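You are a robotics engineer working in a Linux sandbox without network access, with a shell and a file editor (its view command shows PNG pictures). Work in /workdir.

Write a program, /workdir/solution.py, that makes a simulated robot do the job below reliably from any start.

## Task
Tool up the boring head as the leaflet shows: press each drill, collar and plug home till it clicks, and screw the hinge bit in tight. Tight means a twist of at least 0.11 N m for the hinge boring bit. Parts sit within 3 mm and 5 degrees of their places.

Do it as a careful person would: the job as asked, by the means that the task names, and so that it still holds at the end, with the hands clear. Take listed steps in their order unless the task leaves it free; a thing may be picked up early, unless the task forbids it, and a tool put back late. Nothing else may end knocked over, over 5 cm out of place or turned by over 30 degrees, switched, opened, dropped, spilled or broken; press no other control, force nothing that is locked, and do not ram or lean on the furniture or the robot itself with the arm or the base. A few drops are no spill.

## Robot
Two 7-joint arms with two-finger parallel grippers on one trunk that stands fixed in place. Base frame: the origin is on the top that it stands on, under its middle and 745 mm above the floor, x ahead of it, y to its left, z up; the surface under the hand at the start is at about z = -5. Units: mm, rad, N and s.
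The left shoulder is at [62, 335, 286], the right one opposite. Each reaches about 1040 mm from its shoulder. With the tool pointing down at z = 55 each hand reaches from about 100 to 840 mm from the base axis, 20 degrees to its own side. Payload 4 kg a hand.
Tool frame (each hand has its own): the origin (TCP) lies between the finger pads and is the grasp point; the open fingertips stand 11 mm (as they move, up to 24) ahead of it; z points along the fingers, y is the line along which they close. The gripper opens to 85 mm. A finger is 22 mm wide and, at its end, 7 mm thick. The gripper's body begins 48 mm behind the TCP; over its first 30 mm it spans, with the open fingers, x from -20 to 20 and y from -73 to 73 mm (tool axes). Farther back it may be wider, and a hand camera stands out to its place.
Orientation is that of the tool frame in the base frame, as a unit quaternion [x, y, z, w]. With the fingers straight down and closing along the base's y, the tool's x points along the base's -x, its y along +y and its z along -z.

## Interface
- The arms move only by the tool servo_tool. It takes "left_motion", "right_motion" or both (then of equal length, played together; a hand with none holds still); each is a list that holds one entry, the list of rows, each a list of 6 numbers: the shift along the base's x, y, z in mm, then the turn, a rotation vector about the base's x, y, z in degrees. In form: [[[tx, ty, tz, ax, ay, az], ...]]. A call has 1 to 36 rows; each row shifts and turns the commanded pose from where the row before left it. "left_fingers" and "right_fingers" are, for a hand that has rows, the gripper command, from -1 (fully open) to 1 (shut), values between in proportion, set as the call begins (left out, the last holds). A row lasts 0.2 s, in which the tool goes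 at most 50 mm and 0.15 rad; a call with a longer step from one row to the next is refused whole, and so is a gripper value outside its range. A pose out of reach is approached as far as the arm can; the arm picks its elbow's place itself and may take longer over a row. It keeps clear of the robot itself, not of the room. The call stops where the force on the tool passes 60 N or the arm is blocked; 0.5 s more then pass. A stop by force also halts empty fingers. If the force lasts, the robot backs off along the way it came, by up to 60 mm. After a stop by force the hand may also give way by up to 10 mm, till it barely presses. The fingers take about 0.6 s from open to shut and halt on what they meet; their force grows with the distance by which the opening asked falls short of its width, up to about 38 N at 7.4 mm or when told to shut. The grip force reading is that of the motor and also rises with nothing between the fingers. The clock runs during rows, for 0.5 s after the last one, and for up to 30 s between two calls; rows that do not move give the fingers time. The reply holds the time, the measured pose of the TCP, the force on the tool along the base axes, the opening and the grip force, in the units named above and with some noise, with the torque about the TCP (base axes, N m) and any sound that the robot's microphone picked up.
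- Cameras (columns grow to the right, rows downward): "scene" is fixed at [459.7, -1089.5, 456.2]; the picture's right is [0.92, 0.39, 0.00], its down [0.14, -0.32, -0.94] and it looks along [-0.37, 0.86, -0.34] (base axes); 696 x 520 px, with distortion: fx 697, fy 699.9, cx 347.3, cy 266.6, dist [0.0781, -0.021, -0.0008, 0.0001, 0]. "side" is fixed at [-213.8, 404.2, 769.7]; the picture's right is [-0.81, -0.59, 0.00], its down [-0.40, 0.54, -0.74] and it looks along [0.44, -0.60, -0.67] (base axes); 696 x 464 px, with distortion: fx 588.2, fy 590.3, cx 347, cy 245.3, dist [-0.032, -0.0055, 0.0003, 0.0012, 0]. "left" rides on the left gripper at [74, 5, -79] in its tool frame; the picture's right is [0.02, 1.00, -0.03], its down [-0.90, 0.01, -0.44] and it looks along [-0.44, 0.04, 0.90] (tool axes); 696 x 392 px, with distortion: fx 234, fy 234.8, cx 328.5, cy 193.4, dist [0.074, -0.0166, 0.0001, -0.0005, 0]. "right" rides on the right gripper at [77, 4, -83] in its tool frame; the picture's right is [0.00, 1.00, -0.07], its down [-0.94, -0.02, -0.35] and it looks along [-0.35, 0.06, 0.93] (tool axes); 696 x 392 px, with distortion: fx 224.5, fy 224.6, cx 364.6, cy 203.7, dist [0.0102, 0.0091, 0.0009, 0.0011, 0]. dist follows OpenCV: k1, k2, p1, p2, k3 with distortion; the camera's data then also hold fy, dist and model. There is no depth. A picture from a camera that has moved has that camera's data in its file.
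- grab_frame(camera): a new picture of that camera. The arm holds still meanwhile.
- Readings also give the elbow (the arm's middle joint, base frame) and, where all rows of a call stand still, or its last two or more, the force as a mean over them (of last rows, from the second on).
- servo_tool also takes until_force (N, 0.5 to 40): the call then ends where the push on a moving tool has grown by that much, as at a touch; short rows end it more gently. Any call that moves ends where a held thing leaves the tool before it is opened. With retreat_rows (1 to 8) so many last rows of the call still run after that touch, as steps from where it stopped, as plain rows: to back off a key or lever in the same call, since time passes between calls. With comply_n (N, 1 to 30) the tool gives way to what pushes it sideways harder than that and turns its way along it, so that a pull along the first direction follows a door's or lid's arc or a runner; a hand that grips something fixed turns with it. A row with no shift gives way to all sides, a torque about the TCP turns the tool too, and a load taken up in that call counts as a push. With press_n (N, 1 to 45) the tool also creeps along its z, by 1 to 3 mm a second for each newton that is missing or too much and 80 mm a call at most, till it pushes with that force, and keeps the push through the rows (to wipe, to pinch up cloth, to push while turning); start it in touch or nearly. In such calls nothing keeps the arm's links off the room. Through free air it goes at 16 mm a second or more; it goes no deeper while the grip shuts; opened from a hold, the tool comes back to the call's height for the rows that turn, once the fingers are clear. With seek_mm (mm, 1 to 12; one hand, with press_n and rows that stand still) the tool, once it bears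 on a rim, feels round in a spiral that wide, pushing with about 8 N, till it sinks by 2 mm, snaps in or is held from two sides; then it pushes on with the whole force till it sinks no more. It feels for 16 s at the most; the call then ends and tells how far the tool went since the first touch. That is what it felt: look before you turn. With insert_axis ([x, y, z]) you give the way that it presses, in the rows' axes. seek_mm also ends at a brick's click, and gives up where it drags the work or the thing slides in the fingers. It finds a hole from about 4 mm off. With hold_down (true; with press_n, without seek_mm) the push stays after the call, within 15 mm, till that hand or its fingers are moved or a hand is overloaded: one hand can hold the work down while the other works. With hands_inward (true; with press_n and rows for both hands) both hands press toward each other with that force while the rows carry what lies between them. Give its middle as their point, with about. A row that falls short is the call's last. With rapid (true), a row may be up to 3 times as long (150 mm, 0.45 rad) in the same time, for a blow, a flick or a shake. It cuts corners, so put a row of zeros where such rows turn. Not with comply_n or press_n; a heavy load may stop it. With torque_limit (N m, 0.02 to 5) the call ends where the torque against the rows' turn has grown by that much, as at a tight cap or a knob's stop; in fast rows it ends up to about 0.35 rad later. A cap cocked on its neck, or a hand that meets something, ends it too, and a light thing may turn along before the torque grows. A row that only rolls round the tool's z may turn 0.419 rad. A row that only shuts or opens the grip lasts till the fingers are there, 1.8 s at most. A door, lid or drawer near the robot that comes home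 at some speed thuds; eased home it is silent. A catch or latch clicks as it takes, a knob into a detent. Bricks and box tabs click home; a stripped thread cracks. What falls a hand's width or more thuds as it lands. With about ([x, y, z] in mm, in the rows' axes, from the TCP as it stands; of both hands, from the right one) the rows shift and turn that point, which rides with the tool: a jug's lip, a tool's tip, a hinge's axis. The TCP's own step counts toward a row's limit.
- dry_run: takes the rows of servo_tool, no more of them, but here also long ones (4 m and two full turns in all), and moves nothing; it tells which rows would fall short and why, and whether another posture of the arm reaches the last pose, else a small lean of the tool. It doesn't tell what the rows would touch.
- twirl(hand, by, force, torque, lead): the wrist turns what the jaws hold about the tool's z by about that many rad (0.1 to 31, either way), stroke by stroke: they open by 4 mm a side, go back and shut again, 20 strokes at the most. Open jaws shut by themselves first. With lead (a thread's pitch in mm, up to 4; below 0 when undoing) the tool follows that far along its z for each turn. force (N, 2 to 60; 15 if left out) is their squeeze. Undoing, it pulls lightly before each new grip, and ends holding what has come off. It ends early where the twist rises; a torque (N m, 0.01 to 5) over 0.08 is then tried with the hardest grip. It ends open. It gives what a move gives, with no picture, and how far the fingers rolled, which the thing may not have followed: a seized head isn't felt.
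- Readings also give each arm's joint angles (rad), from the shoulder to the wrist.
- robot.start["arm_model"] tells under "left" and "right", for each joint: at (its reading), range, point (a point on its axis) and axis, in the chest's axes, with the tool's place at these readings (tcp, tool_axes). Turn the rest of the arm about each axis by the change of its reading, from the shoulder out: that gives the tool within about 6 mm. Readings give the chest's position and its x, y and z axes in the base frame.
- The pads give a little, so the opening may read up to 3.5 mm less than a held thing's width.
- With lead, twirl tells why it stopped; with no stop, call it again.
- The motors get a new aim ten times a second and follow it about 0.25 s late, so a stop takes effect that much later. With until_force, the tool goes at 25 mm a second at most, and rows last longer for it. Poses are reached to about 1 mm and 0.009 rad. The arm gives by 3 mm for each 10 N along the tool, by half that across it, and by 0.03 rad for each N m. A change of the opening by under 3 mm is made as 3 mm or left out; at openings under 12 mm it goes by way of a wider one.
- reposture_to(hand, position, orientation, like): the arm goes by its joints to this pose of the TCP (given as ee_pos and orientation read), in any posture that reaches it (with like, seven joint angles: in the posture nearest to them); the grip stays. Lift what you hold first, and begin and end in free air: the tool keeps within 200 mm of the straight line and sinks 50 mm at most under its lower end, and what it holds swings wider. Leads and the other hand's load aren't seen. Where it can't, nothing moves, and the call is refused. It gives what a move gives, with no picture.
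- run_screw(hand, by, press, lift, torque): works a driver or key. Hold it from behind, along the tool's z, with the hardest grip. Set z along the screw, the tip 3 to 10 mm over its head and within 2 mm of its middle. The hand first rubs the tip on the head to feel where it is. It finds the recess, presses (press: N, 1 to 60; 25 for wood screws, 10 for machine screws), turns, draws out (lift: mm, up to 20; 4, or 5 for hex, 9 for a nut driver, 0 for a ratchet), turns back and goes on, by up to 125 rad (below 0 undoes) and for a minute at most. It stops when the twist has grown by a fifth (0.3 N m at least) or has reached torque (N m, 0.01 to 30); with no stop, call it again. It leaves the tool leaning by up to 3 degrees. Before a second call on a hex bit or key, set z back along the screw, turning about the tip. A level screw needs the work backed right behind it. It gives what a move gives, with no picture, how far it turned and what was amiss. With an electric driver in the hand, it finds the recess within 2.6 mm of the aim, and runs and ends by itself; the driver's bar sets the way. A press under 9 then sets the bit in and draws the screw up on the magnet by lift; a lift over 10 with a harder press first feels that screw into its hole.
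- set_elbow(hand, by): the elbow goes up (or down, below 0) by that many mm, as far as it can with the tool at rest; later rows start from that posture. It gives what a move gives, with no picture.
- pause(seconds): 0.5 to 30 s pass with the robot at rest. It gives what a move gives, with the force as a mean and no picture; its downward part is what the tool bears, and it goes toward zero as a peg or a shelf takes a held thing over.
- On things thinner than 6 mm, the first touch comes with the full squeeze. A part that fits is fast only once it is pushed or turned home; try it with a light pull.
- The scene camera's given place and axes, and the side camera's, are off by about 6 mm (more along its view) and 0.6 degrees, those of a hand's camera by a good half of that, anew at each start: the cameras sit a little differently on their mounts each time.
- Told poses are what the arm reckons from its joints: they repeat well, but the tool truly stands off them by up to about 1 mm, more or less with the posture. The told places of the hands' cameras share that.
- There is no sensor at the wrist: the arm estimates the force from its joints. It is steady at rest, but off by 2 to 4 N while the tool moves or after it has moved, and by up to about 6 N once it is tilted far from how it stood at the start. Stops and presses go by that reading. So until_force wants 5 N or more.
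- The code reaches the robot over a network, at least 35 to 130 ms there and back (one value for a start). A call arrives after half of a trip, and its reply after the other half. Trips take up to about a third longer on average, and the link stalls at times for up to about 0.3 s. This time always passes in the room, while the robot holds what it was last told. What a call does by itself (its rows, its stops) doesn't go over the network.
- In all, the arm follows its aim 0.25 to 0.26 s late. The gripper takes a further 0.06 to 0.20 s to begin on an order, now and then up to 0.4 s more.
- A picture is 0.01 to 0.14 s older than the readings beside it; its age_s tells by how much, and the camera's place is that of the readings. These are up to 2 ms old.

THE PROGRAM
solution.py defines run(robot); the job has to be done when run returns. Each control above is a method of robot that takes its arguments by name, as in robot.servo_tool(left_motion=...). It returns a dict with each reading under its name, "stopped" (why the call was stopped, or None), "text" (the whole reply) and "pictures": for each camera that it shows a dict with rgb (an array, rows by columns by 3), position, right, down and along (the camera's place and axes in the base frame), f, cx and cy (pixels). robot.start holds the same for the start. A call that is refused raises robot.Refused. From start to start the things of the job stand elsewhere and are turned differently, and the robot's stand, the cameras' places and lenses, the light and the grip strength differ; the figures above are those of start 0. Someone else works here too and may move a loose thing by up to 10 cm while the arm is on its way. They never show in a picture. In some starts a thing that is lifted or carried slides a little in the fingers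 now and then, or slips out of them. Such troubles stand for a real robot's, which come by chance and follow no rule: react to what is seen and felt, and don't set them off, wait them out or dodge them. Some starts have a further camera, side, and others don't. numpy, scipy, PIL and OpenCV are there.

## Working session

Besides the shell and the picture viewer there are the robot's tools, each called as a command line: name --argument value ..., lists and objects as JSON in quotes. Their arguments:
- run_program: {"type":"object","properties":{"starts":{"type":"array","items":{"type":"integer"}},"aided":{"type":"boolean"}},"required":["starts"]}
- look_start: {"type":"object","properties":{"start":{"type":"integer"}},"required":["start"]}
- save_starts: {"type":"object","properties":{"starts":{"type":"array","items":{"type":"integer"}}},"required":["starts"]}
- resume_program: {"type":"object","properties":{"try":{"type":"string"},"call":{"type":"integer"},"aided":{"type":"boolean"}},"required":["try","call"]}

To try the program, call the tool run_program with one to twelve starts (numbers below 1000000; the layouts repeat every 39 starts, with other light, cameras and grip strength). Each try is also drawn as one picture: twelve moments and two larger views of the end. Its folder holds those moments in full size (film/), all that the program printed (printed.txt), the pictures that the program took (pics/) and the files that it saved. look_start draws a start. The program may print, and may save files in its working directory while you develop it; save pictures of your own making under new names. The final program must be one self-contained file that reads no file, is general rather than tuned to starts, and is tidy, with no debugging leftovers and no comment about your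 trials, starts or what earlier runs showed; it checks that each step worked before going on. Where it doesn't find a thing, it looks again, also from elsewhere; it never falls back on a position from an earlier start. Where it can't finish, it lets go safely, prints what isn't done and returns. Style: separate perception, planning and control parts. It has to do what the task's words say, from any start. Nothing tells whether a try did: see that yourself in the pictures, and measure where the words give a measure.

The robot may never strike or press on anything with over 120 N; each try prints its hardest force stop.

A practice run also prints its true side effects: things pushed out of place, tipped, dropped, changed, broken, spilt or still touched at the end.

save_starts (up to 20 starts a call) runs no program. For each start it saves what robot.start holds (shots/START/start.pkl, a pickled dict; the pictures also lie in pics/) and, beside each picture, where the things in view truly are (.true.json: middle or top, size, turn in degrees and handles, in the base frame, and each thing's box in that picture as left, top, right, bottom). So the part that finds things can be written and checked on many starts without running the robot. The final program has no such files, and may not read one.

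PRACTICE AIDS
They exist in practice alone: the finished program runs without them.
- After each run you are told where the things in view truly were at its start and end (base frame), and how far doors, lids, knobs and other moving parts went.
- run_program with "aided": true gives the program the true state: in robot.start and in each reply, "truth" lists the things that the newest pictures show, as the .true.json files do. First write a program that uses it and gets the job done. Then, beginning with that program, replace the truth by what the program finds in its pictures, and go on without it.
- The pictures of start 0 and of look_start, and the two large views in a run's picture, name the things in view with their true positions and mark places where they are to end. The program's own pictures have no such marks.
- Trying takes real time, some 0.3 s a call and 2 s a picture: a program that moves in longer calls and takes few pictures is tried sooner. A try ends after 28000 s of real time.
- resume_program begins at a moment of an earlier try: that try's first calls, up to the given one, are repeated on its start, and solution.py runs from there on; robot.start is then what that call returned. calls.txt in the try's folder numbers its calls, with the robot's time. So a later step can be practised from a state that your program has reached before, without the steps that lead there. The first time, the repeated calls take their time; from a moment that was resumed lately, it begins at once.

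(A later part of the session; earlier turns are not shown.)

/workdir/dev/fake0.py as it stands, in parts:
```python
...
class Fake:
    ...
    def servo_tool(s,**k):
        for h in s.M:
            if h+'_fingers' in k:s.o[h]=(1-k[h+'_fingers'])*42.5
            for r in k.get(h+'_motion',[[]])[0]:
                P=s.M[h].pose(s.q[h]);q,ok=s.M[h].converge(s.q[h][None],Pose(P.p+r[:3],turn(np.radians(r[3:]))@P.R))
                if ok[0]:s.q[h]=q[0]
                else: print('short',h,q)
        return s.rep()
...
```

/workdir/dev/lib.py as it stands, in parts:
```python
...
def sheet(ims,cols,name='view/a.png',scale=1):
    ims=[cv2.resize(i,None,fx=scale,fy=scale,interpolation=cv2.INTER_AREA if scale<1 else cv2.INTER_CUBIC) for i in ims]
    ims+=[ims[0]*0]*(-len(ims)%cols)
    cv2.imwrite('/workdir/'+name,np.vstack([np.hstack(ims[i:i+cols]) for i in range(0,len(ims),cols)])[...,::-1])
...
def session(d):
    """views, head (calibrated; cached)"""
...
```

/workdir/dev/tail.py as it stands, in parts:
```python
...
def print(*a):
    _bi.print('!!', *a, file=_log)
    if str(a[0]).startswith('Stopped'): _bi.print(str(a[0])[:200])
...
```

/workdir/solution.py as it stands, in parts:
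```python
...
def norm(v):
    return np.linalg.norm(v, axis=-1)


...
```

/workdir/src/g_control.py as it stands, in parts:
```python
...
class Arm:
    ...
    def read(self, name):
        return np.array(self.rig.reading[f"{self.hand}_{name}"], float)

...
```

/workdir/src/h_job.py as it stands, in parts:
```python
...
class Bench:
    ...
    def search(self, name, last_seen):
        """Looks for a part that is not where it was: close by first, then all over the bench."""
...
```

run_program --starts '[2,3,5,6,7,8,9,11,12,13]' --aided true

```text
start 2: the program ran to its end; ended at 1193 s after 708 calls; force stops 0; side effects: none; picture: runs/017_start2/film.png
truly, at the start (base frame, mm): thin black drill middle [161.0, 145.0, 38.0], turned -59.0 degrees; thin orange drill middle [475.0, -489.0, 38.0], turned -59.0 degrees; thin black drill middle [107.0, 112.0, 38.0], turned -59.0 degrees; thin orange drill middle [164.0, 19.0, 38.0], turned -59.0 degrees; thin black drill middle [503.0, -535.0, 38.0], turned -59.0 degrees; thick black drill middle [190.0, 99.0, 38.0], turned -59.0 degrees; thick orange drill middle [500.0, -409.0, 38.0], turned -59.0 degrees; countersink collar middle [505.0, -452.0, 26.0], turned -37.0 degrees; countersink collar middle [532.0, -496.0, 26.0], turned -59.0 degrees; blanking plug middle [186.0, 223.0, 1.0], turned -59.0 degrees; blanking plug middle [388.0, -151.0, 1.0], turned 125.0 degrees; hinge boring bit middle [189.0, -138.0, 4.0], turned -161.0 degrees; boring head leaflet middle [655.0, -143.0, 132.0], turned -64.0 degrees
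truly, at the end (base frame, mm): thin black drill middle [315.0, -177.0, 104.0], turned -88.0 degrees; thin orange drill middle [332.0, -204.0, 104.0], turned -89.0 degrees; thin black drill middle [282.0, -123.0, 104.0], turned -88.0 degrees; thin orange drill middle [299.0, -150.0, 104.0], turned -89.0 degrees; thin black drill middle [349.0, -232.0, 104.0], turned -59.0 degrees; thick black drill middle [249.0, -69.0, 104.0], turned -59.0 degrees; thick orange drill middle [365.0, -259.0, 104.0], turned -59.0 degrees; countersink collar middle [249.0, -69.0, 114.0], turned -22.0 degrees; countersink collar middle [365.0, -259.0, 114.0], turned -30.0 degrees; blanking plug middle [382.0, -286.0, 84.0], turned -89.0 degrees; blanking plug middle [266.0, -96.0, 84.0], turned 122.0 degrees; hinge boring bit middle [409.0, -330.0, 98.0], turned 148.0 degrees

start 3: the program ran to its end; ended at 958 s after 560 calls; force stops 0; side effects: none; picture: runs/017_start3/film.png
truly, at the start (base frame, mm): thin black drill middle [459.0, -470.0, 43.0], turned -60.0 degrees; thin orange drill middle [104.0, 136.0, 43.0], turned -60.0 degrees; thin black drill middle [486.0, -516.0, 43.0], turned -60.0 degrees; thin orange drill middle [184.0, 122.0, 43.0], turned -60.0 degrees; thin black drill middle [157.0, 45.0, 43.0], turned -60.0 degrees; thick black drill middle [157.0, 167.0, 43.0], turned -60.0 degrees; thick orange drill middle [486.0, -393.0, 43.0], turned -60.0 degrees; countersink collar middle [499.0, -441.0, 32.0], turned 100.0 degrees; countersink collar middle [457.0, -416.0, 32.0], turned 104.0 degrees; blanking plug middle [127.0, 2.0, 7.0], turned 128.0 degrees; blanking plug middle [605.0, -407.0, 7.0], turned 10.0 degrees; hinge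 boring bit middle [216.0, 234.0, 10.0], turned -32.0 degrees; boring head leaflet middle [502.0, 59.0, 137.0], turned -47.0 degrees
truly, at the end (base frame, mm): thin black drill middle [306.0, -157.0, 107.0], turned -45.0 degrees; thin orange drill middle [321.0, -184.0, 107.0], turned -74.0 degrees; thin black drill middle [337.0, -210.0, 107.0], turned -38.0 degrees; thin orange drill middle [290.0, -130.0, 107.0], turned -30.0 degrees; thin black drill middle [274.0, -104.0, 107.0], turned -63.0 degrees; thick black drill middle [243.0, -50.0, 107.0], turned -60.0 degrees; thick orange drill middle [352.0, -237.0, 107.0], turned -30.0 degrees; countersink collar middle [352.0, -237.0, 117.0], turned 99.0 degrees; countersink collar middle [243.0, -50.0, 117.0], turned 134.0 degrees; blanking plug middle [259.0, -77.0, 88.0], turned -68.0 degrees; blanking plug middle [368.0, -263.0, 88.0], turned -90.0 degrees; hinge boring bit middle [393.0, -307.0, 101.0], turned 153.0 degrees

start 5: the program ran to its end; ended at 1086 s after 627 calls; force stops 0; side effects: none; picture: runs/017_start5/film.png
truly, at the start (base frame, mm): thin black drill middle [244.0, -557.0, 36.0], turned -85.0 degrees; thin orange drill middle [185.0, 144.0, 36.0], turned -85.0 degrees; thin black drill middle [248.0, -610.0, 36.0], turned -85.0 degrees; thin orange drill middle [246.0, 149.0, 36.0], turned -85.0 degrees; thin black drill middle [194.0, 38.0, 36.0], turned -85.0 degrees; thick black drill middle [301.0, -498.0, 36.0], turned -85.0 degrees; thick orange drill middle [251.0, 96.0, 36.0], turned -85.0 degrees; countersink collar middle [387.0, -530.0, 0.0], turned -65.0 degrees; countersink collar middle [299.0, -589.0, 25.0], turned -2.0 degrees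; blanking plug middle [346.0, -259.0, 0.0], turned -75.0 degrees; blanking plug middle [375.0, -204.0, 0.0], turned -3.0 degrees; hinge boring bit middle [110.0, -133.0, 3.0], turned 136.0 degrees; boring head leaflet middle [544.0, -312.0, 134.0], turned -84.0 degrees
truly, at the end (base frame, mm): thin black drill middle [240.0, -207.0, 100.0], turned -41.0 degrees; thin orange drill middle [238.0, -177.0, 100.0], turned -70.0 degrees; thin black drill middle [246.0, -269.0, 100.0], turned -100.0 degrees; thin orange drill middle [243.0, -238.0, 100.0], turned -145.0 degrees; thin black drill middle [235.0, -146.0, 100.0], turned -100.0 degrees; thick black drill middle [230.0, -84.0, 100.0], turned -85.0 degrees; thick orange drill middle [248.0, -300.0, 100.0], turned -115.0 degrees; countersink collar middle [248.0, -300.0, 110.0], turned -31.0 degrees; countersink collar middle [230.0, -84.0, 110.0], turned -32.0 degrees; blanking plug middle [251.0, -331.0, 81.0], turned 106.0 degrees; blanking plug middle [233.0, -115.0, 81.0], turned 111.0 degrees; hinge boring bit middle [255.0, -381.0, 94.0], turned -173.0 degrees

start 6: the program ran to its end; ended at 168 s after 104 calls; force stops 0; side effects: head drill1 is still touched; picture: runs/017_start6/film.png
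truly, at the start (base frame, mm): thin black drill middle [243.0, 152.0, 44.0], turned -85.0 degrees; thin orange drill middle [295.0, -496.0, 44.0], turned -85.0 degrees; thin black drill middle [184.0, 148.0, 44.0], turned -85.0 degrees; thin orange drill middle [243.0, -603.0, 44.0], turned -85.0 degrees; thin black drill middle [192.0, 45.0, 44.0], turned -85.0 degrees; thick black drill middle [239.0, -552.0, 44.0], turned -85.0 degrees; thick orange drill middle [247.0, 101.0, 44.0], turned -85.0 degrees; countersink collar middle [282.0, -540.0, 32.0], turned 51.0 degrees; countersink collar middle [304.0, -574.0, 32.0], turned -82.0 degrees; blanking plug middle [344.0, 171.0, 9.0], turned 58.0 degrees; blanking plug middle [392.0, -553.0, 9.0], turned 12.0 degrees; hinge boring bit middle [152.0, -35.0, 12.0], turned -159.0 degrees; boring head leaflet middle [498.0, -233.0, 141.0], turned -99.0 degrees
truly, at the end (base frame, mm): thin black drill middle [243.0, 152.0, 44.0], turned -85.0 degrees; thin orange drill middle [295.0, -496.0, 44.0], turned -85.0 degrees; thin black drill middle [184.0, 148.0, 44.0], turned -85.0 degrees; thin orange drill middle [243.0, -603.0, 44.0], turned -85.0 degrees; thin black drill middle [192.0, 45.0, 44.0], turned -85.0 degrees; thick black drill middle [107.0, -594.0, 342.0], turned -148.0 degrees; thick orange drill middle [247.0, 101.0, 44.0], turned -85.0 degrees; countersink collar middle [282.0, -540.0, 32.0], turned 51.0 degrees; countersink collar middle [304.0, -574.0, 32.0], turned -82.0 degrees; blanking plug middle [344.0, 171.0, 9.0], turned 58.0 degrees; blanking plug middle [392.0, -553.0, 9.0], turned 12.0 degrees; hinge boring bit middle [152.0, -35.0, 12.0], turned -159.0 degrees
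Stopped: no place to lay the part down. Not done: thick black drill at socket 1, thin black drill at socket 3, thin orange drill at socket 4, thin black drill at socket 5, thin orange drill at socket

start 7: the program ran to its end; ended at 911 s after 549 calls; force stops 0; side effects: none; picture: runs/017_start7/film.png
truly, at the start (base frame, mm): thin black drill middle [321.0, -561.0, 40.0], turned -82.0 degrees; thin orange drill middle [235.0, 32.0, 40.0], turned -82.0 degrees; thin black drill middle [372.0, -502.0, 40.0], turned -82.0 degrees; thin orange drill middle [328.0, -612.0, 40.0], turned -82.0 degrees; thin black drill middle [221.0, 133.0, 40.0], turned -82.0 degrees; thick black drill middle [287.0, 91.0, 40.0], turned -82.0 degrees; thick orange drill middle [280.0, 141.0, 40.0], turned -82.0 degrees; countersink collar middle [360.0, -546.0, 29.0], turned -73.0 degrees; countersink collar middle [379.0, -599.0, 29.0], turned 97.0 degrees; blanking plug middle [404.0, -226.0, 5.0], turned 85.0 degrees; blanking plug middle [233.0, -387.0, 5.0], turned -79.0 degrees; hinge boring bit middle [262.0, 224.0, 9.0], turned -154.0 degrees; boring head leaflet middle [553.0, -181.0, 139.0], turned -81.0 degrees
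truly, at the end (base frame, mm): thin black drill middle [304.0, -273.0, 101.0], turned -67.0 degrees; thin orange drill middle [291.0, -185.0, 101.0], turned -67.0 degrees; thin black drill middle [296.0, -214.0, 101.0], turned -67.0 degrees; thin orange drill middle [300.0, -243.0, 101.0], turned -67.0 degrees; thin black drill middle [287.0, -155.0, 101.0], turned -82.0 degrees; thick black drill middle [279.0, -96.0, 101.0], turned -82.0 degrees; thick orange drill middle [308.0, -302.0, 101.0], turned -97.0 degrees; countersink collar middle [279.0, -96.0, 111.0], turned -59.0 degrees; countersink collar middle [308.0, -302.0, 111.0], turned 97.0 degrees; blanking plug middle [283.0, -126.0, 83.0], turned -97.0 degrees; blanking plug middle [313.0, -331.0, 83.0], turned 49.0 degrees; hinge boring bit middle [319.0, -379.0, 96.0], turned 36.0 degrees

start 8: the program ran to its end; ended at 993 s after 594 calls; force stops 0; side effects: none; picture: runs/017_start8/film.png
truly, at the start (base frame, mm): thin black drill middle [257.0, -555.0, 46.0], turned -81.0 degrees; thin orange drill middle [265.0, -609.0, 46.0], turned -81.0 degrees; thin black drill middle [218.0, 97.0, 46.0], turned -81.0 degrees; thin orange drill middle [311.0, -492.0, 46.0], turned -81.0 degrees; thin black drill middle [210.0, 150.0, 46.0], turned -81.0 degrees; thick black drill middle [164.0, 33.0, 46.0], turned -81.0 degrees; thick orange drill middle [147.0, 141.0, 46.0], turned -81.0 degrees; countersink collar middle [311.0, -560.0, 34.0], turned -143.0 degrees; countersink collar middle [305.0, -608.0, 34.0], turned 145.0 degrees; blanking plug middle [312.0, 99.0, 9.0], turned -166.0 degrees; blanking plug middle [363.0, -512.0, 9.0], turned 65.0 degrees; hinge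 boring bit middle [131.0, -198.0, 12.0], turned 107.0 degrees; boring head leaflet middle [455.0, -199.0, 125.0], turned -70.0 degrees
truly, at the end (base frame, mm): thin black drill middle [229.0, -207.0, 111.0], turned -36.0 degrees; thin orange drill middle [234.0, -238.0, 111.0], turned -143.0 degrees; thin black drill middle [219.0, -144.0, 111.0], turned -81.0 degrees; thin orange drill middle [224.0, -175.0, 111.0], turned -51.0 degrees; thin black drill middle [239.0, -269.0, 111.0], turned 9.0 degrees; thick black drill middle [209.0, -82.0, 111.0], turned -81.0 degrees; thick orange drill middle [244.0, -300.0, 111.0], turned 54.0 degrees; countersink collar middle [209.0, -82.0, 122.0], turned -112.0 degrees; countersink collar middle [244.0, -300.0, 122.0], turned 131.0 degrees; blanking plug middle [214.0, -113.0, 92.0], turned -64.0 degrees; blanking plug middle [249.0, -331.0, 92.0], turned -21.0 degrees; hinge boring bit middle [257.0, -382.0, 106.0], turned 114.0 degrees

start 9: the program ran to its end; ended at 1384 s after 921 calls; force stops 0; side effects: none; picture: runs/017_start9/film.png
truly, at the start (base frame, mm): thin black drill middle [263.0, 10.0, 45.0], turned -93.0 degrees; thin orange drill middle [331.0, 114.0, 45.0], turned -93.0 degrees; thin black drill middle [328.0, 60.0, 45.0], turned -93.0 degrees; thin orange drill middle [229.0, -639.0, 45.0], turned -93.0 degrees; thin black drill middle [269.0, 117.0, 45.0], turned -93.0 degrees; thick black drill middle [232.0, -585.0, 45.0], turned -93.0 degrees; thick orange drill middle [297.0, -535.0, 45.0], turned -93.0 degrees; countersink collar middle [311.0, -600.0, 33.0], turned 82.0 degrees; countersink collar middle [268.0, -636.0, 33.0], turned -83.0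 degrees; blanking plug middle [176.0, 89.0, 8.0], turned 48.0 degrees; blanking plug middle [315.0, -494.0, 8.0], turned 177.0 degrees; hinge boring bit middle [433.0, 19.0, 11.0], turned -33.0 degrees; boring head leaflet middle [604.0, -293.0, 133.0], turned -96.0 degrees
truly, at the end (base frame, mm): thin black drill middle [279.0, -177.0, 109.0], turned -108.0 degrees; thin orange drill middle [278.0, -208.0, 109.0], turned -78.0 degrees; thin black drill middle [276.0, -239.0, 109.0], turned -93.0 degrees; thin orange drill middle [275.0, -270.0, 109.0], turned -33.0 degrees; thin black drill middle [273.0, -301.0, 109.0], turned -78.0 degrees; thick black drill middle [283.0, -114.0, 109.0], turned -92.0 degrees; thick orange drill middle [271.0, -332.0, 109.0], turned -108.0 degrees; countersink collar middle [283.0, -114.0, 119.0], turned 81.0 degrees; countersink collar middle [268.0, -636.0, 33.0], turned -83.0 degrees; blanking plug middle [281.0, -146.0, 90.0], turned -166.0 degrees; blanking plug middle [270.0, -363.0, 90.0], turned -124.0 degrees; hinge boring bit middle [433.0, 19.0, 11.0], turned -33.0 degrees
Stopped: the collar could not be fitted. Not done: collar at socket 8, hinge bit at socket 10

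start 11: the program ran to its end; ended at 833 s after 528 calls; force stops 0; side effects: none; picture: runs/017_start11/film.png
truly, at the start (base frame, mm): thin black drill middle [168.0, 136.0, 37.0], turned -58.0 degrees; thin orange drill middle [490.0, -492.0, 37.0], turned -58.0 degrees; thin black drill middle [514.0, -414.0, 37.0], turned -58.0 degrees; thin orange drill middle [196.0, 91.0, 37.0], turned -58.0 degrees; thin black drill middle [518.0, -536.0, 37.0], turned -58.0 degrees; thick black drill middle [116.0, 103.0, 37.0], turned -58.0 degrees; thick orange drill middle [172.0, 14.0, 37.0], turned -58.0 degrees; countersink collar middle [548.0, -483.0, 26.0], turned -52.0 degrees; countersink collar middle [458.0, -431.0, 26.0], turned -118.0 degrees; blanking plug middle [185.0, -186.0, 1.0], turned -19.0 degrees; blanking plug middle [246.0, -214.0, 1.0], turned 164.0 degrees; hinge boring bit middle [280.0, 139.0, 5.0], turned 26.0 degrees; boring head leaflet middle [557.0, 42.0, 123.0], turned -53.0 degrees
truly, at the end (base frame, mm): thin black drill middle [294.0, -131.0, 101.0], turned -73.0 degrees; thin orange drill middle [343.0, -209.0, 101.0], turned -43.0 degrees; thin black drill middle [327.0, -183.0, 101.0], turned -43.0 degrees; thin orange drill middle [310.0, -157.0, 101.0], turned -74.0 degrees; thin black drill middle [360.0, -235.0, 101.0], turned -43.0 degrees; thick black drill middle [261.0, -79.0, 101.0], turned -58.0 degrees; thick orange drill middle [376.0, -261.0, 101.0], turned -72.0 degrees; countersink collar middle [376.0, -261.0, 111.0], turned -51.0 degrees; countersink collar middle [261.0, -79.0, 111.0], turned -88.0 degrees; blanking plug middle [277.0, -105.0, 82.0], turned -29.0 degrees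; blanking plug middle [392.0, -288.0, 82.0], turned -73.0 degrees; hinge boring bit middle [419.0, -330.0, 96.0], turned -3.0 degrees

start 12: the program ran to its end; ended at 981 s after 613 calls; force stops 0; side effects: none; picture: runs/017_start12/film.png
truly, at the start (base frame, mm): thin black drill middle [284.0, 222.0, 36.0], turned -83.0 degrees; thin orange drill middle [364.0, -423.0, 36.0], turned -83.0 degrees; thin black drill middle [224.0, 215.0, 36.0], turned -83.0 degrees; thin orange drill middle [317.0, -534.0, 36.0], turned -83.0 degrees; thin black drill middle [237.0, 111.0, 36.0], turned -83.0 degrees; thick black drill middle [310.0, -482.0, 36.0], turned -83.0 degrees; thick orange drill middle [291.0, 170.0, 36.0], turned -83.0 degrees; countersink collar middle [330.0, -438.0, 25.0], turned -75.0 degrees; countersink collar middle [358.0, -497.0, 25.0], turned -71.0 degrees; blanking plug middle [177.0, 88.0, 1.0], turned -16.0 degrees; blanking plug middle [202.0, -162.0, 1.0], turned 67.0 degrees; hinge boring bit middle [299.0, 302.0, 4.0], turned -83.0 degrees; boring head leaflet middle [516.0, -154.0, 130.0], turned -85.0 degrees
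truly, at the end (base frame, mm): thin black drill middle [300.0, -194.0, 100.0], turned -83.0 degrees; thin orange drill middle [289.0, -104.0, 100.0], turned -23.0 degrees; thin black drill middle [293.0, -134.0, 100.0], turned -98.0 degrees; thin orange drill middle [296.0, -164.0, 100.0], turned -83.0 degrees; thin black drill middle [285.0, -73.0, 100.0], turned -113.0 degrees; thick black drill middle [278.0, -13.0, 100.0], turned -83.0 degrees; thick orange drill middle [304.0, -225.0, 100.0], turned -83.0 degrees; countersink collar middle [330.0, -438.0, 25.0], turned -75.0 degrees; countersink collar middle [358.0, -497.0, 25.0], turned -71.0 degrees; blanking plug middle [281.0, -43.0, 80.0], turned -80.0 degrees; blanking plug middle [308.0, -255.0, 80.0], turned 97.0 degrees; hinge boring bit middle [303.0, 303.0, 4.0], turned -42.0 degrees
Stopped: no collar was found. Not done: collar at socket 1, collar at socket 8, hinge bit at socket 10

start 13: the program ran to its end; ended at 779 s after 510 calls; force stops 0; side effects: none; picture: runs/017_start13/film.png
truly, at the start (base frame, mm): thin black drill middle [257.0, 133.0, 47.0], turned -88.0 degrees; thin orange drill middle [193.0, 130.0, 47.0], turned -88.0 degrees; thin black drill middle [225.0, -629.0, 47.0], turned -88.0 degrees; thin orange drill middle [197.0, 20.0, 47.0], turned -88.0 degrees; thin black drill middle [223.0, -574.0, 47.0], turned -88.0 degrees; thick black drill middle [284.0, -516.0, 47.0], turned -88.0 degrees; thick orange drill middle [259.0, 78.0, 47.0], turned -88.0 degrees; countersink collar middle [273.0, -562.0, 35.0], turned -82.0 degrees; countersink collar middle [296.0, -616.0, 35.0], turned 120.0 degrees; blanking plug middle [335.0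, 140.0, 9.0], turned 15.0 degrees; blanking plug middle [125.0, -269.0, 9.0], turned -84.0 degrees; hinge boring bit middle [333.0, -181.0, 13.0], turned 64.0 degrees; boring head leaflet middle [502.0, -368.0, 126.0], turned -87.0 degrees
truly, at the end (base frame, mm): thin black drill middle [232.0, -160.0, 113.0], turned -103.0 degrees; thin orange drill middle [236.0, -256.0, 113.0], turned -103.0 degrees; thin black drill middle [238.0, -288.0, 113.0], turned -27.0 degrees; thin orange drill middle [233.0, -192.0, 113.0], turned -57.0 degrees; thin black drill middle [235.0, -224.0, 113.0], turned -57.0 degrees; thick black drill middle [229.0, -97.0, 113.0], turned -88.0 degrees; thick orange drill middle [239.0, -320.0, 113.0], turned -118.0 degrees; countersink collar middle [224.0, -531.0, 35.0], turned -83.0 degrees; countersink collar middle [229.0, -97.0, 123.0], turned 120.0 degrees; blanking plug middle [240.0, -352.0, 93.0], turned -72.0 degrees; blanking plug middle [231.0, -128.0, 93.0], turned 81.0 degrees; hinge boring bit middle [333.0, -181.0, 13.0], turned 64.0 degrees
Stopped: no collar was found. Not done: collar at socket 8, hinge bit at socket 10
```

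```bash
cd /workdir; cat > dev/s.sh <<'E'
for d in runs/$1_start*; do echo "== ${d#*start}: $(grep -c . $d/log.txt) refused $(grep -c REFUSED $d/log.txt) seeks $(grep -c 'seek_mm' $d/log.txt) thuds $(grep -c thud $d/log.txt) strokes $(grep '# stroke' $d/log.txt | tail -1 | cut -c10-) $(grep '# touch' $d/log.txt| cut -c3-12|tr '\n' ' ')"; grep '^!!' $d/log.txt | cut -c4-${2:-90} | uniq -c | head -${3:-8} | sed 's/^ *//'; done
E
sh dev/s.sh 017; grep -h "^# holes" runs/017*/log.txt | tr '\n' ';'
```

```text
== 11: 652 refused 0 seeks 2 thuds 0 strokes 2.76 1.15 18.5 touch 4.52 
1 the plug is not where it was
== 12: 726 refused 0 seeks 1 thuds 0 strokes  
3 the plug is not where it was
1 no way to look at [ 494. -134.   -2.]
1 no way to look at [ 33. 333.  -2.]
1 Stopped: no collar was found. Not done: collar at socket 1, collar at socket 8, hinge b
== 13: 600 refused 0 seeks 3 thuds 0 strokes  
1 Stopped: no collar was found. Not done: collar at socket 8, hinge bit at socket 10
== 2: 840 refused 5 seeks 1 thuds 0 strokes 3.14 0.6 18.8 touch 5.38 
1 the plug is not where it was
1 the collar is not where it was
== 3: 689 refused 0 seeks 0 thuds 0 strokes 3.14 0.49 25.1 touch 6.20 
1 the plug is not where it was
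== 5: 767 refused 0 seeks 4 thuds 0 strokes 0.07 1.3 23.7 touch 5.76 
== 6: 124 refused 0 seeks 0 thuds 0 strokes  
1 the thick black drill slipped in the fingers
1 Stopped: no place to lay the part down. Not done: thick black drill at socket 1, thin b
== 7: 675 refused 0 seeks 2 thuds 0 strokes 2.48 0.58 18.2 touch 4.69 
== 8: 726 refused 0 seeks 3 thuds 0 strokes 1.75 0.89 26.6 touch 7.31 
== 9: 1152 refused 0 seeks 7 thuds 0 strokes  
5 the plug is not where it was
1 the plug could not be gripped
16 the collar is not where it was
1 Stopped: the collar could not be fitted. Not done: collar at socket 8, hinge bit at soc
# holes 9 missing [];# holes 10 missing ['collar', 'collar'];# holes 10 missing ['collar'];# holes 9 missing ['collar', 'collar'];# holes 10 missing [];# holes 9 missing [];# holes 10 missing [];# holes 9 missing [];# holes 10 missing [];# holes 10 missing [];
```

```bash
cd /workdir; sed -n '/# MOVE/,$p' runs/017_start6/log.txt | cut -c1-210 | head -24
```

```text
# MOVE thick black drill 0 right seat firm [ 0.  0. -1.] 3.8
92 151s/146 servo r motion=[0,0,0,0,0,0,1] fingers=0.27 -> [220.3, -657.6, 232.5] F [-0.3, -0.1, 0.2] T -0.07 o 31.2 
93 154s/148 repos r  -> [239.5, -551.6, 122.9] F [-0.1, 0.0, 0.0] T 0.08 o 31.2 {'dq': 0.03, 'q': [-1.73, 0.52, -1.13, 2.26, 0.69, 0.78, 1.26]}
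94 155s/148 servo r motion=[0,0,0,0,0,0,2] -> [239.0, -551.9, 122.7] F [-0.4, -0.2, 0.0] T 0.08 o 31.2 
95 LOOK right view 25
# again thick black drill 0.46 [0.19 1.33 0.  ] 0.0
96 156s/150 servo r motion=[0,0,-47,0,0,0,3] -> [239.4, -551.8, 75.7] F [-0.4, -0.8, -1.5] T -0.05 o 31.2 
97 LOOK right view 26
# again thick black drill 0.41 [-0.55 -0.42  0.  ] 0.0
98 158s/151 servo r motion=[-0.5,-0.4,-3,0,0,0,2] -> [239.0, -552.4, 72.3] F [1.3, 0.3, 0.0] T 0.02 o 31.2 
99 159s/152 servo r motion=[0,0,-22,0,0,0,6] until_f=8 -> [238.7, -552.1, 51.0] F [-0.5, -0.1, 0.3] T -0.04 o 31.2 
100 160s/153 servo r motion=[0,0,0,0,0,0,1] fingers=1.0 -> [238.6, -552.1, 51.1] F [-0.5, -0.3, 0.5] T -0.03 o 14.8 
101 162s/155 servo r motion=[0,0,22,0,0,0,4] -> [238.8, -552.3, 72.4] F [-0.4, 0.7, -0.9] T -0.25 o 9.1 {'slid': ([1, 0, 21], 0)}
102 163s/156 servo r motion=[0.5,0.4,50,0,0,0,4] -> [239.9, -551.5, 123.2] F [-0.2, -0.1, -1.3] T -0.33 o 9.1 {'slid': ([0, 0, 21], 0)}
!! the thick black drill slipped in the fingers
!! Stopped: no place to lay the part down. Not done: thick black drill at socket 1, thin black drill at socket 3, thin orange drill at socket 4, thin black drill at socket 5, thin orange drill at socket 6, thin
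103 166s/159 repos r  -> [136.2, -612.8, 220.5] F [0.6, -0.5, -1.0] T -0.22 o 9.1 {'slid': ([1, 0, 21], 0), 'dq': 0.04, 'q': [-1.54, 0.2, -0.52, 2.01, 0.33, 1.13, 1.27]}
104 168s/161 repos r  -> [106.6, -594.1, 370.2] F [-0.5, 0.1, -1.7] T -0.11 o 9.1 {'slid': ([1, 0, 21], 0), 'dq': 0.03, 'q': [-1.37, -0.1, 0.02, 1.75, 0.01, 1.5, 1.25]}
# END
```

```bash
cd /workdir; cat > dev/slid.py <<'E'
import re,sys,glob
for d in sorted(glob.glob(f'runs/{sys.argv[1]}_start*')):
    last=None;out=[];n=0
    for l in open(d+'/log.txt'):
        if l.startswith('# MOVE'): mv=' '.join(l.split('[')[0].split()[2:]).replace('thin ','').replace('thick ','').replace('black ','').replace('orange ','');last=[0,0,0,0];n+=1;flag=False
        m=re.search(r"'slid': \(\[(.*?)\], (-?\d+)\)",l)
        if m and last:
            v=[int(x) for x in m[1].split(',')]+[int(m[2])]
            if max(abs(a-b) for a,b in zip(v[:3],last))>2 or abs(v[3]-last[3])>4:
                out.append(f"  {mv} @{l.split()[0]} {l.split()[2]} {v} o{re.search(r' o ([-0-9.]+)',l)[1]}");last=v;flag=True
        if l.startswith('# in hand'):
            if flag: out.append('      '+l[l.index('0.'):].strip())
            last=None
    print(d[-7:],n);print('\n'.join(out)) if out else 0
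E
python3 dev/slid.py 017
```

```text
start11 17
  drill 5 right seat firm @200 servo [3, 0, -1, 0] o14.9
      0.39 [ 0.52  0.31  0.44 -0.19]
  plug 1 left hole square @308 servo [2, -1, -3, 0] o19.2
      0.58 [-0.16  0.03  0.26  0.26]
start12 17
  plug 1 left hole square @345 servo [1, 0, -3, 0] o18.4
      0.51 [-0.19 -0.03  0.19  1.1 ]
  plug 1 right hole square @386 servo [2, 0, -3, 0] o19.2
      0.64 [-0.34  0.04  0.2   0.29]
  plug 8 right flat square @461 servo [0, 0, -1, -8] o18.4
      0.61 [-0.16  4.06 -0.11 -1.49]
  plug 8 left hole square @493 servo [2, 0, -3, 0] o18.4
      0.6 [-0.13  0.34  0.64 -0.1 ]
start13 12
  plug 8 right hole square @353 servo [2, 0, -3, 0] o20.0
      0.54 [ 0.07  0.   -0.02  0.25]
_start2 19
  plug 8 right flat square @369 servo [1, -1, 0, -9] o19.7
      0.41 [0.2  3.41 0.26 1.52]
  hinge bit 9 left hole square @629 repos [1, -1, -3, -5] o35.3
  hinge bit 9 left hole square @631 repos [1, -3, -1, 4] o35.3
      0.43 [-2.82  0.04  0.88 -0.36]
_start3 18
  plug 1 right flat skew @281 servo [1, 0, 1, 7] o27.6
      0.55 [0.85 1.42 0.62 2.15]
  plug 1 left hole square @316 servo [2, 0, -3, 0] o19.2
      0.64 [ 0.04  0.04 -0.3   0.53]
  plug 8 right hole square @366 servo [0, 1, 1, 9] o19.2
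      0.52 [-1.53  0.02  0.37  2.68]
_start5 18
  drill 3 right seat firm @157 repos [3, 0, -1, 0] o15.7
      0.37 [-0.44 -0.49 -0.13  1.11]
_start6 1
  drill 0 right seat firm @101 servo [1, 0, 21, 0] o9.1
_start7 17
_start8 17
  drill 5 right seat firm @209 repos [3, 0, 0, 0] o15.6
      0.38 [0.84 0.72 0.99 0.03]
_start9 42
  drill 7 right seat firm @302 servo [3, 1, 0, 0] o15.2
      0.44 [ 0.69  0.   -0.28  0.02]
  plug 1 right hole square @354 repos [3, 0, -2, 0] o18.9
      0.6 [-0.04  0.02  0.07  0.46]
  plug 1 right hole square @405 repos [2, 0, -3, 0] o18.9
      0.62 [ 0.21 -0.   -0.16  0.09]
  plug 8 left flat square @627 servo [-1, 1, 5, 12] o13.9
```

```bash
cd /workdir; for s in 9 12 2 3 11; do echo == $s; grep -E '^(# MOVE|# again|!!|# found)' runs/017_start$s/log.txt | sed -n '13,$p' | grep -B2 -A1 '^!!' | cut -c1-100 | head -$([ $s = 9 ] && echo 34 || echo 9); done
```

```text
== 9
# MOVE plug 1 right seat firm [ 0.  0. -1.] 3.3
# again plug 0.1 [ 7.4  -7.95  0.  ] 0.0
!! the plug is not where it was
# MOVE plug 1 right flat skew [-0. -1.  0.] 6.9
--
# MOVE plug 1 right seat firm [ 0.  0. -1.] 3.4
# again plug 0.18 [10.14 17.66  0.  ] 0.0
!! the plug is not where it was
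# found plug 0.57 [347.64  70.29  33.34] [-1.   -0.07  0.  ] [-1.11 -0.23]
--
# MOVE plug 8 right seat firm [-0.17  0.   -0.98] 4.5
# again plug 0.18 [-10.55  10.59   0.  ] 0.0
!! the plug is not where it was
# found plug 0.57 [ 171.75 -484.26    7.99] [0.95 0.31 0.  ] [-1.12 -0.51]
# MOVE plug 8 right flat square [-0.94  0.   -0.34] 5.9
# again plug 0.06 [ 6.47 -6.73  0.  ] 18.2
!! the plug is not where it was
# found plug 0.62 [ 173.59 -404.51    7.99] [-0.95  0.3   0.  ] [-1.02 -0.49]
--
# MOVE plug 8 left seat firm [ 0.17  0.   -0.98] 4.6
# again plug 0.1 [-4.92 -8.45  0.  ] 0.0
!! the plug is not where it was
# found plug 0.81 [221.68 -27.48  12.82] [-0.17 -0.14 -0.98] [-0.44 -0.86]
--
# again plug 0.49 [ 0.62 -0.52  0.  ] 0.0
# again plug 0.5 [ 0.23 -0.61  0.  ] 0.0
!! the plug could not be gripped
# found plug 0.62 [224.82 -26.23  10.91] [ 0.  0. -1.] [-0.31 -0.79]
--
# MOVE collar 7 right seat firm [ 0.  0. -1.] 4.1
# again collar 0.7 [-0.37  0.19  0.  ] 0.0
!! the collar is not where it was
# found collar 0.79 [ 267.4  -636.57   32.85] [0. 0. 1.] [ 0.74 -0.39]
# MOVE collar 7 right seat firm [ 0.  0. -1.] 3.7
== 12
# MOVE plug 1 left seat firm [ 0.  0. -1.] 3.2
# again plug 0.11 [ 7.03 13.31  0.  ] 0.0
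!! the plug is not where it was
# MOVE plug 1 right hole square [ 0.71  0.   -0.71] 8.8
# again plug 0.72 [ 3.08 -0.99  0.  ] 0.2
# again plug 0.74 [ 4.89 -1.41  0.  ] 1.7
!! the plug is not where it was
# MOVE plug 1 right hole square [ 0.71  0.   -0.71] 6.4
--
== 2
# MOVE plug 8 right hole square [ 0.71  0.   -0.71] 7.0
# again plug 0.6 [ 3.67 -4.    0.  ] 2.5
!! the plug is not where it was
# MOVE plug 8 right hole square [-0.62  0.   -0.79] 6.4
--
# MOVE collar 7 right seat firm [ 0.  0. -1.] 3.8
# again collar 0.63 [-0.16 -0.01  0.  ] 0.0
!! the collar is not where it was
# found collar 0.75 [ 531.87 -496.27   25.71] [0. 0. 1.] [ 0.73 -0.51]
== 3
# MOVE plug 1 left hole square [ 0.71  0.   -0.71] 7.8
# again plug 0.72 [2.02 4.23 0.  ] 4.6
!! the plug is not where it was
# MOVE plug 1 left hole square [ 0.71  0.   -0.71] 6.6
== 11
# again plug 0.71 [ 3.72 -0.87  0.  ] 1.8
# again plug 0.71 [ 5.2  -1.13  0.  ] 0.8
!! the plug is not where it was
# MOVE plug 1 left hole square [ 0.71  0.   -0.71] 6.5
```

```bash
cd /workdir; cat > dev/l.sh <<'E'
# usage: l.sh RUN from to  (call numbers)
awk -v a=$2 -v b=$3 '$1+0>0{n=$1} n>=a&&n<=b' runs/$1/log.txt | sed -E "s/ [0-9]+s\/[0-9]+//; s/servo //; s/motion=//; s/,0,0,0,([0-9]+)\]/|\1]/; s/, /,/g; s/'dq': [0-9.]+,'q': \[[^]]*\]//; s/the force on the tool changed[^']*/touch/; s/\{\}//; s/ T -?[0-9.]+//; s/'//g" | cut -c1-${4:-170}
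E
grep -n -B14 'again plug 0.11 ' runs/017_start12/log.txt | head -1 | cut -c1-20; sh dev/l.sh 017_start12 346 362;  sh dev/l.sh 017_start9 356 368;
```

```text
418-# in hand plug 0
346 repos l  -> [125.5,-111.4,79.8] F [0.3,-0.9,-2.1] o 18.4 {slid: ([2,0,-2],0),}
347 repos l  -> [127.8,-120.4,158.5] F [-1.6,-3.5,-2.6] o 18.4 {slid: ([1,0,-3],0),}
348 repos l  -> [168.3,-115.9,260.0] F [-1.9,-1.8,-3.2] o 18.4 {slid: ([1,0,-2],0),}
349 repos l  -> [324.4,59.1,185.6] F [-0.1,-1.2,-2.5] o 18.4 {slid: ([1,0,-2],0),}
350 repos l  -> [315.2,120.1,260.0] F [-0.9,-1.0,-2.2] o 18.4 {slid: ([1,0,-2],0),}
351 repos l  -> [315.0,120.7,87.6] F [-2.2,-0.7,1.2] o 18.4 {slid: ([2,0,-3],0),}
352 l [0,0,-19.1|2] -> [314.9,121.0,68.9] F [-0.9,-1.3,0.0] o 18.4 {slid: ([1,0,-2],0)}
353 LOOK left view 59
# in hand plug 0.51 [-0.19 -0.03  0.19  1.1 ]
354 l [0,0,-28.9|16] until_f=6 -> [314.9,121.0,39.9] F [-1.4,-1.5,0.0] o 18.4 {slid: ([1,0,-2],0)}
# PUT False [-0.02  0.32  0.06]
355 l [0,0,0|1] fingers=0.45 -> [314.8,121.0,40.0] F [-1.3,-1.5,0.1] o 22.7 {slid: ([29,-8,32],89)}
356 l [0,0,0|1] fingers=0.18 -> [314.8,121.0,39.9] F [-1.3,-1.6,0.1] o 34.7 {slid: ([29,-8,32],89)}
357 l [0,0,48|4] -> [314.9,120.5,88.6] F [-2.2,-1.5,-2.4] o 34.7 
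358 LOOK left view 60
# again plug 0.12 [-0.57  5.3   0.  ] 0.0
# MOVE plug 1 left seat firm [ 0.  0. -1.] 3.2
359 repos l  -> [298.5,128.4,151.1] F [-2.0,-2.4,-3.6] o 34.7 
360 repos l  -> [296.7,118.9,199.8] F [-0.7,-2.2,-4.1] o 34.7 
361 repos l  -> [296.8,118.1,90.0] F [-1.5,-0.5,-1.2] o 34.7 
362 l [0,0,0|2] -> [296.7,118.5,90.5] F [-1.3,0.0,-0.8] o 34.7 
356 repos r  -> [249.3,69.5,96.6] F [-0.7,1.6,1.9] o 18.9 {slid: ([2,0,-1],0),}
357 r [0,0,-18.8|2] -> [249.6,69.3,77.6] F [-1.2,1.7,0.7] o 18.9 {slid: ([2,0,-1],0)}
358 LOOK right view 59
# in hand plug 0.6 [-0.04  0.02  0.07  0.46]
359 r [0,0,-29.2|16] until_f=6 -> [249.2,69.1,49.0] F [-2.2,2.7,1.6] o 18.9 {slid: ([2,1,-2],0)}
# PUT False [-0.49 -0.32  0.6 ]
360 r [0,0,0|1] fingers=0.44 -> [250.2,69.6,49.0] F [-1.4,2.6,1.9] o 23.6 {slid: ([46,-31,58],89)}
361 r [0,0,0|1] fingers=0.16 -> [250.2,69.6,48.9] F [-1.4,2.7,1.9] o 35.6 {slid: ([46,-31,58],89)}
362 r [0,0,48|4] -> [250.3,69.4,97.3] F [-1.5,2.3,1.1] o 35.6 
363 LOOK right view 60
# again plug 0.13 [-1.43  4.91  0.  ] 0.0
# MOVE plug 1 right seat firm [ 0.  0. -1.] 3.3
364 repos r  -> [255.3,31.8,124.9] F [-0.7,1.9,0.7] o 35.6 
365 repos r  -> [267.1,63.8,200.0] F [-1.7,-0.4,-0.6] o 35.6 
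366 repos r  -> [267.2,63.8,99.1] F [0.2,1.0,-1.3] o 35.6 
367 r [0,0,0|2] -> [267.2,63.9,99.6] F [0.2,1.0,-1.3] o 35.6 
368 LOOK right view 61
# again plug 0.1 [ 7.4  -7.95  0.  ] 0.0
```

```bash
cd /workdir; cat > dev/rel.py <<'E'
import re,sys,glob
for d in sorted(glob.glob(f'runs/{sys.argv[1]}_start*')):
    L=open(d+'/log.txt').read().split('\n')
    for i,l in enumerate(L):
        if l.startswith('# MOVE'): mv=l[7:]
        if l.startswith('# PUT') and ('hole' in mv or 'flat' in mv) and len(sys.argv)<3 or l.startswith('# PUT') and len(sys.argv)>2 and all(w in mv for w in sys.argv[2:]):
            g=lambda x:(re.search(r"'slid': \((.*?)\)",x) or [0,'-'])[1].replace(' ','')
            print(d[-2:],L[i-1].split()[0],re.sub(' +',' ',mv[mv.index('['):mv.index(']')+1]),l[12:],re.search(r'F (\[.*?\])',L[i-1])[1].replace(' ',''),re.search(r' o ([-0-9.]+)',L[i-1])[1],g(L[i-1]),g(L[i+1]))
E
python3 dev/rel.py 017 plug hole; cat > /tmp/v.py <<'E'
exec(open('/workdir/dev/lib.py').read())
vs,H=session('runs/017_start9')
sheet([vs[59].rgb,vs[60].rgb],2)
E
python3 /tmp/v.py
```

```text
11 316 [ 0.71 0. -0.71] [-0.36 -0.37  0.92] [2.0,1.2,-0.4] 19.2 [2,0,-4],0 [-4,0,2],0
11 366 [-0.62 0. -0.79] [-0.12 -0.09  0.57] [0.9,1.1,1.9] 18.9 [0,0,0],0 [3,0,2],0
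12 354 [ 0.8 0. -0.6] [-0.02  0.32  0.06] [-1.4,-1.5,0.0] 18.4 [1,0,-2],0 [29,-8,32],89
12 394 [ 0.71 0. -0.71] [-0.53 -0.2   0.22] [-1.9,-0.3,2.3] 18.9 [3,0,-4],0 [-3,1,3],0
12 500 [ 0.71 0. -0.71] [-0.11 -0.16  0.02] [-1.8,-2.6,0.9] 18.4 [2,0,-3],0 [-3,0,3],0
13 313 [-0.62 0. -0.79] [-0.42 -0.5  -0.43] [1.5,-0.4,-0.9] 20.0 [1,0,-1],0 [2,0,2],0
13 362 [ 0.8 0. -0.6] [-0.23  0.4   0.04] [-0.1,-0.1,0.0] 20.0 [2,0,-3],0 [-4,0,3],0
t2 320 [ 0.71 0. -0.71] [-0.3   0.15 -0.44] [0.0,-2.0,-2.6] 19.2 [1,0,-2],0 [2,-1,2],20
t2 406 [-0.62 0. -0.79] [-0.07 -0.09 -0.78] [0.0,-0.2,3.2] 19.2 [-1,0,1],0 [1,0,3],0
t3 322 [ 0.71 0. -0.71] [-0.2   0.06  0.39] [-0.2,-0.7,1.0] 19.2 [2,0,-3],0 [-4,0,3],0
t3 374 [-0.62 0. -0.79] [-0.05  0.49  0.84] [-0.3,0.3,1.2] 19.2 [0,0,1],8 [3,0,3],0
t5 309 [-0.71 0. -0.71] [0.2  0.06 0.48] [-0.7,-0.4,2.7] 18.8 [0,0,0],0 [3,-1,3],0
t5 381 [-0.71 0. -0.71] [-0.3  -0.04  0.58] [0.1,2.7,0.7] 18.8 [0,0,0],0 [4,-1,3],0
t7 319 [-0.62 0. -0.79] [0.08 1.02 0.04] [0.4,0.1,1.4] 18.1 [1,0,-1],0 [1,0,3],0
t7 386 [-0.62 0. -0.79] [-0.35  0.48  0.34] [-1.9,1.4,-0.5] 18.1 [1,0,0],0 [2,-1,2],0
t8 295 [-0.62 0. -0.79] [-0.06  0.27 -1.32] [-0.2,1.4,1.1] 19.5 [0,1,1],0 [2,1,3],0
t8 367 [-0.62 0. -0.79] [-0.64 -0.53 -1.02] [-0.6,0.7,1.9] 19.2 [1,1,0],0 [1,0,3],0
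t9 359 [ 0.8 0. -0.6] [-0.49 -0.32  0.6 ] [-2.2,2.7,1.6] 18.9 [2,1,-2],0 [46,-31,58],89
t9 409 [ 0.71 0. -0.71] [-0.03  0.04  0.76] [-0.9,-1.3,-0.7] 18.9 [2,0,-2],0 [2,-66,-2],0
t9 476 [-0.71 0. -0.71] [-0.63  0.53  0.36] [-2.1,-0.4,-3.5] 19.2 [1,0,0],0 [3,1,4],0
t9 521 [-0.62 0. -0.79] [-0.13 -0.09  0.01] [-1.4,1.0,-1.9] 18.9 [0,0,1],0 [-28,27,48],64
t9 597 [-0.62 0. -0.79] [0.14 0.26 0.81] [-0.5,1.0,0.9] 19.2 [1,1,1],0 -
t9 709 [-0.62 0. -0.79] [ 0.34 -0.14  0.61] [-1.3,1.2,1.3] 18.9 [0,1,1],0 [2,1,4],0
```

View /workdir/view/a.png

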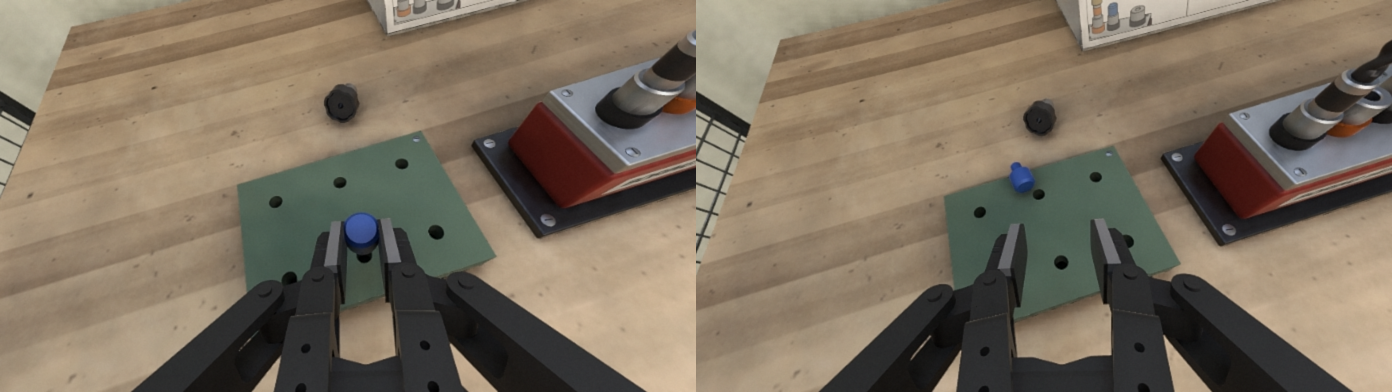

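```bash
cd /workdir; cat > dev/x_rel.py <<'E'
import numpy as np
def run(robot):
    h=HAND;Z=[[0]*6]
    def show(r,tag):
        p=np.array(r[h+'_ee_pos']);t=[x for x in r.get('truth',[]) if 'plug' in x['name']]
        t=min(t,key=lambda x:np.linalg.norm(x['centre']-p)) if t else {}
        print(tag,r[h+'_force'],r[h+'_opening'],r[h+'_grasp_force'],t.get('centre'),t.get('tilt'),r.get('heard') or '')
    def do(rows=Z,o=None,**k):
        if o is not None: k[h+'_fingers']=1-o/42.5
        r=robot.servo_tool(**{h+'_motion':[rows]},**k);show(r,f'{rows[0][:3]} {o}');return r
    show(robot.start,'start');o=robot.start[h+'_opening']
    exec(PLAN)
E
(cat dev/x_rel.py; echo "HAND='right';PLAN='''
do(o=o-3)
do(o=o+0.1)
do(o=o+3.2)
do(o=o+10)
'''") > solution.py
```

```text
(no output)
```

resume_program --try "017_start9" --call 359 --aided true

```text
start 9: the program ran to its end; ended at 577 s after 4 calls; force stops 0; side effects: the hand isn't clear of head blank1; picture: runs/018_start9/film.png
truly, at the start (base frame, mm): thin black drill middle [263.0, 10.0, 45.0], turned -93.0 degrees; thin orange drill middle [331.0, 114.0, 45.0], turned -93.0 degrees; thin black drill middle [328.0, 60.0, 45.0], turned -93.0 degrees; thin orange drill middle [229.0, -639.0, 45.0], turned -93.0 degrees; thin black drill middle [269.0, 117.0, 45.0], turned -93.0 degrees; thick black drill middle [232.0, -585.0, 45.0], turned -93.0 degrees; thick orange drill middle [297.0, -535.0, 45.0], turned -93.0 degrees; countersink collar middle [311.0, -600.0, 33.0], turned 82.0 degrees; countersink collar middle [268.0, -636.0, 33.0], turned -83.0 degrees; blanking plug middle [176.0, 89.0, 8.0], turned 48.0 degrees; blanking plug middle [315.0, -494.0, 8.0], turned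 177.0 degrees; hinge boring bit middle [433.0, 19.0, 11.0], turned -33.0 degrees; boring head leaflet middle [604.0, -293.0, 133.0], turned -96.0 degrees
truly, at the end (base frame, mm): thin black drill middle [279.0, -177.0, 109.0], turned -108.0 degrees; thin orange drill middle [278.0, -208.0, 109.0], turned -78.0 degrees; thin black drill middle [276.0, -239.0, 109.0], turned -93.0 degrees; thin orange drill middle [275.0, -270.0, 109.0], turned -33.0 degrees; thin black drill middle [273.0, -301.0, 109.0], turned -78.0 degrees; thick black drill middle [283.0, -114.0, 109.0], turned -92.0 degrees; thick orange drill middle [271.0, -332.0, 109.0], turned -108.0 degrees; countersink collar middle [311.0, -600.0, 33.0], turned 82.0 degrees; countersink collar middle [268.0, -636.0, 33.0], turned -83.0 degrees; blanking plug middle [267.0, 66.0, 31.0], turned -42.0 degrees; blanking plug middle [315.0, -494.0, 8.0], turned 177.0 degrees; hinge boring bit middle [433.0, 19.0, 11.0], turned -33.0 degrees
start [-2.2, 2.7, 1.6] 18.9 36.9 [266.0, 63.0, 34.0] 0 
[0, 0, 0] 15.899999999999999 [-3.9, 2.3, 1.5] 18.9 19.0 [266.0, 64.0, 34.0] 0 
[0, 0, 0] 19.0 [-1.5, 2.3, 1.7] 27.9 27.6 [263.0, 66.0, 35.0] 98 
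[0, 0, 0] 22.099999999999998 [-1.4, 2.4, 1.7] 27.9 22.5 [263.0, 66.0, 35.0] 98 
[0, 0, 0] 28.9 [-1.4, 2.3, 1.6] 28.8 0.0 [267.0, 66.0, 31.0] 76
```

```bash
cd /workdir; (cat dev/x_rel.py; echo "HAND='right';PLAN='''
do([[0,0,12,0,0,0]])
do(o=o-3)
do(o=0)
do([[25,0,0,0,0,0]])
do([[0,0,-4,0,0,0]])
do(o=o-3)
do(o=o+0.1)
do(o=o+3.2)
'''") > solution.py
```

```text
(no output)
```

resume_program --try "017_start9" --call 359 --aided true

```text
start 9: the program ran to its end; ended at 580 s after 8 calls; force stops 0; side effects: the hand isn't clear of head blank1; picture: runs/019_start9/film.png
truly, at the start (base frame, mm): thin black drill middle [263.0, 10.0, 45.0], turned -93.0 degrees; thin orange drill middle [331.0, 114.0, 45.0], turned -93.0 degrees; thin black drill middle [328.0, 60.0, 45.0], turned -93.0 degrees; thin orange drill middle [229.0, -639.0, 45.0], turned -93.0 degrees; thin black drill middle [269.0, 117.0, 45.0], turned -93.0 degrees; thick black drill middle [232.0, -585.0, 45.0], turned -93.0 degrees; thick orange drill middle [297.0, -535.0, 45.0], turned -93.0 degrees; countersink collar middle [311.0, -600.0, 33.0], turned 82.0 degrees; countersink collar middle [268.0, -636.0, 33.0], turned -83.0 degrees; blanking plug middle [176.0, 89.0, 8.0], turned 48.0 degrees; blanking plug middle [315.0, -494.0, 8.0], turned 177.0 degrees; hinge boring bit middle [433.0, 19.0, 11.0], turned -33.0 degrees; boring head leaflet middle [604.0, -293.0, 133.0], turned -96.0 degrees
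truly, at the end (base frame, mm): thin black drill middle [279.0, -177.0, 109.0], turned -108.0 degrees; thin orange drill middle [278.0, -208.0, 109.0], turned -78.0 degrees; thin black drill middle [276.0, -239.0, 109.0], turned -93.0 degrees; thin orange drill middle [275.0, -270.0, 109.0], turned -33.0 degrees; thin black drill middle [273.0, -301.0, 109.0], turned -78.0 degrees; thick black drill middle [283.0, -114.0, 109.0], turned -92.0 degrees; thick orange drill middle [271.0, -332.0, 109.0], turned -108.0 degrees; countersink collar middle [311.0, -600.0, 33.0], turned 82.0 degrees; countersink collar middle [268.0, -636.0, 33.0], turned -83.0 degrees; blanking plug middle [269.0, 64.0, 32.0], turned 96.0 degrees; blanking plug middle [315.0, -494.0, 8.0], turned 177.0 degrees; hinge boring bit middle [433.0, 19.0, 11.0], turned -33.0 degrees
start [-2.2, 2.7, 1.6] 18.9 36.9 [266.0, 63.0, 34.0] 0 
[0, 0, 12] None [-0.4, 2.7, 1.7] 18.9 36.8 [267.0, 63.0, 46.0] 0 
[0, 0, 0] 15.899999999999999 [-0.1, 2.6, 1.6] 18.9 19.4 [267.0, 64.0, 46.0] 0 
[0, 0, 0] 0 [-0.2, 2.7, 1.7] 18.9 37.1 [267.0, 64.0, 46.0] 0 
[25, 0, 0] None [-1.9, 3.0, -0.1] 18.9 36.7 [292.0, 64.0, 46.0] 0 
[0, 0, -4] None [-2.0, 2.7, 0.3] 18.9 37.1 [292.0, 64.0, 42.0] 0 
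[0, 0, 0] 15.899999999999999 [-1.9, 2.6, 0.3] 18.9 19.9 [292.0, 64.0, 42.0] 0 
[0, 0, 0] 19.0 [-2.0, 2.6, 0.5] 18.9 0.0 [269.0, 64.0, 32.0] 78 
[0, 0, 0] 22.099999999999998 [-1.9, 2.7, 0.4] 22.0 0.0 [269.0, 64.0, 32.0] 78
```

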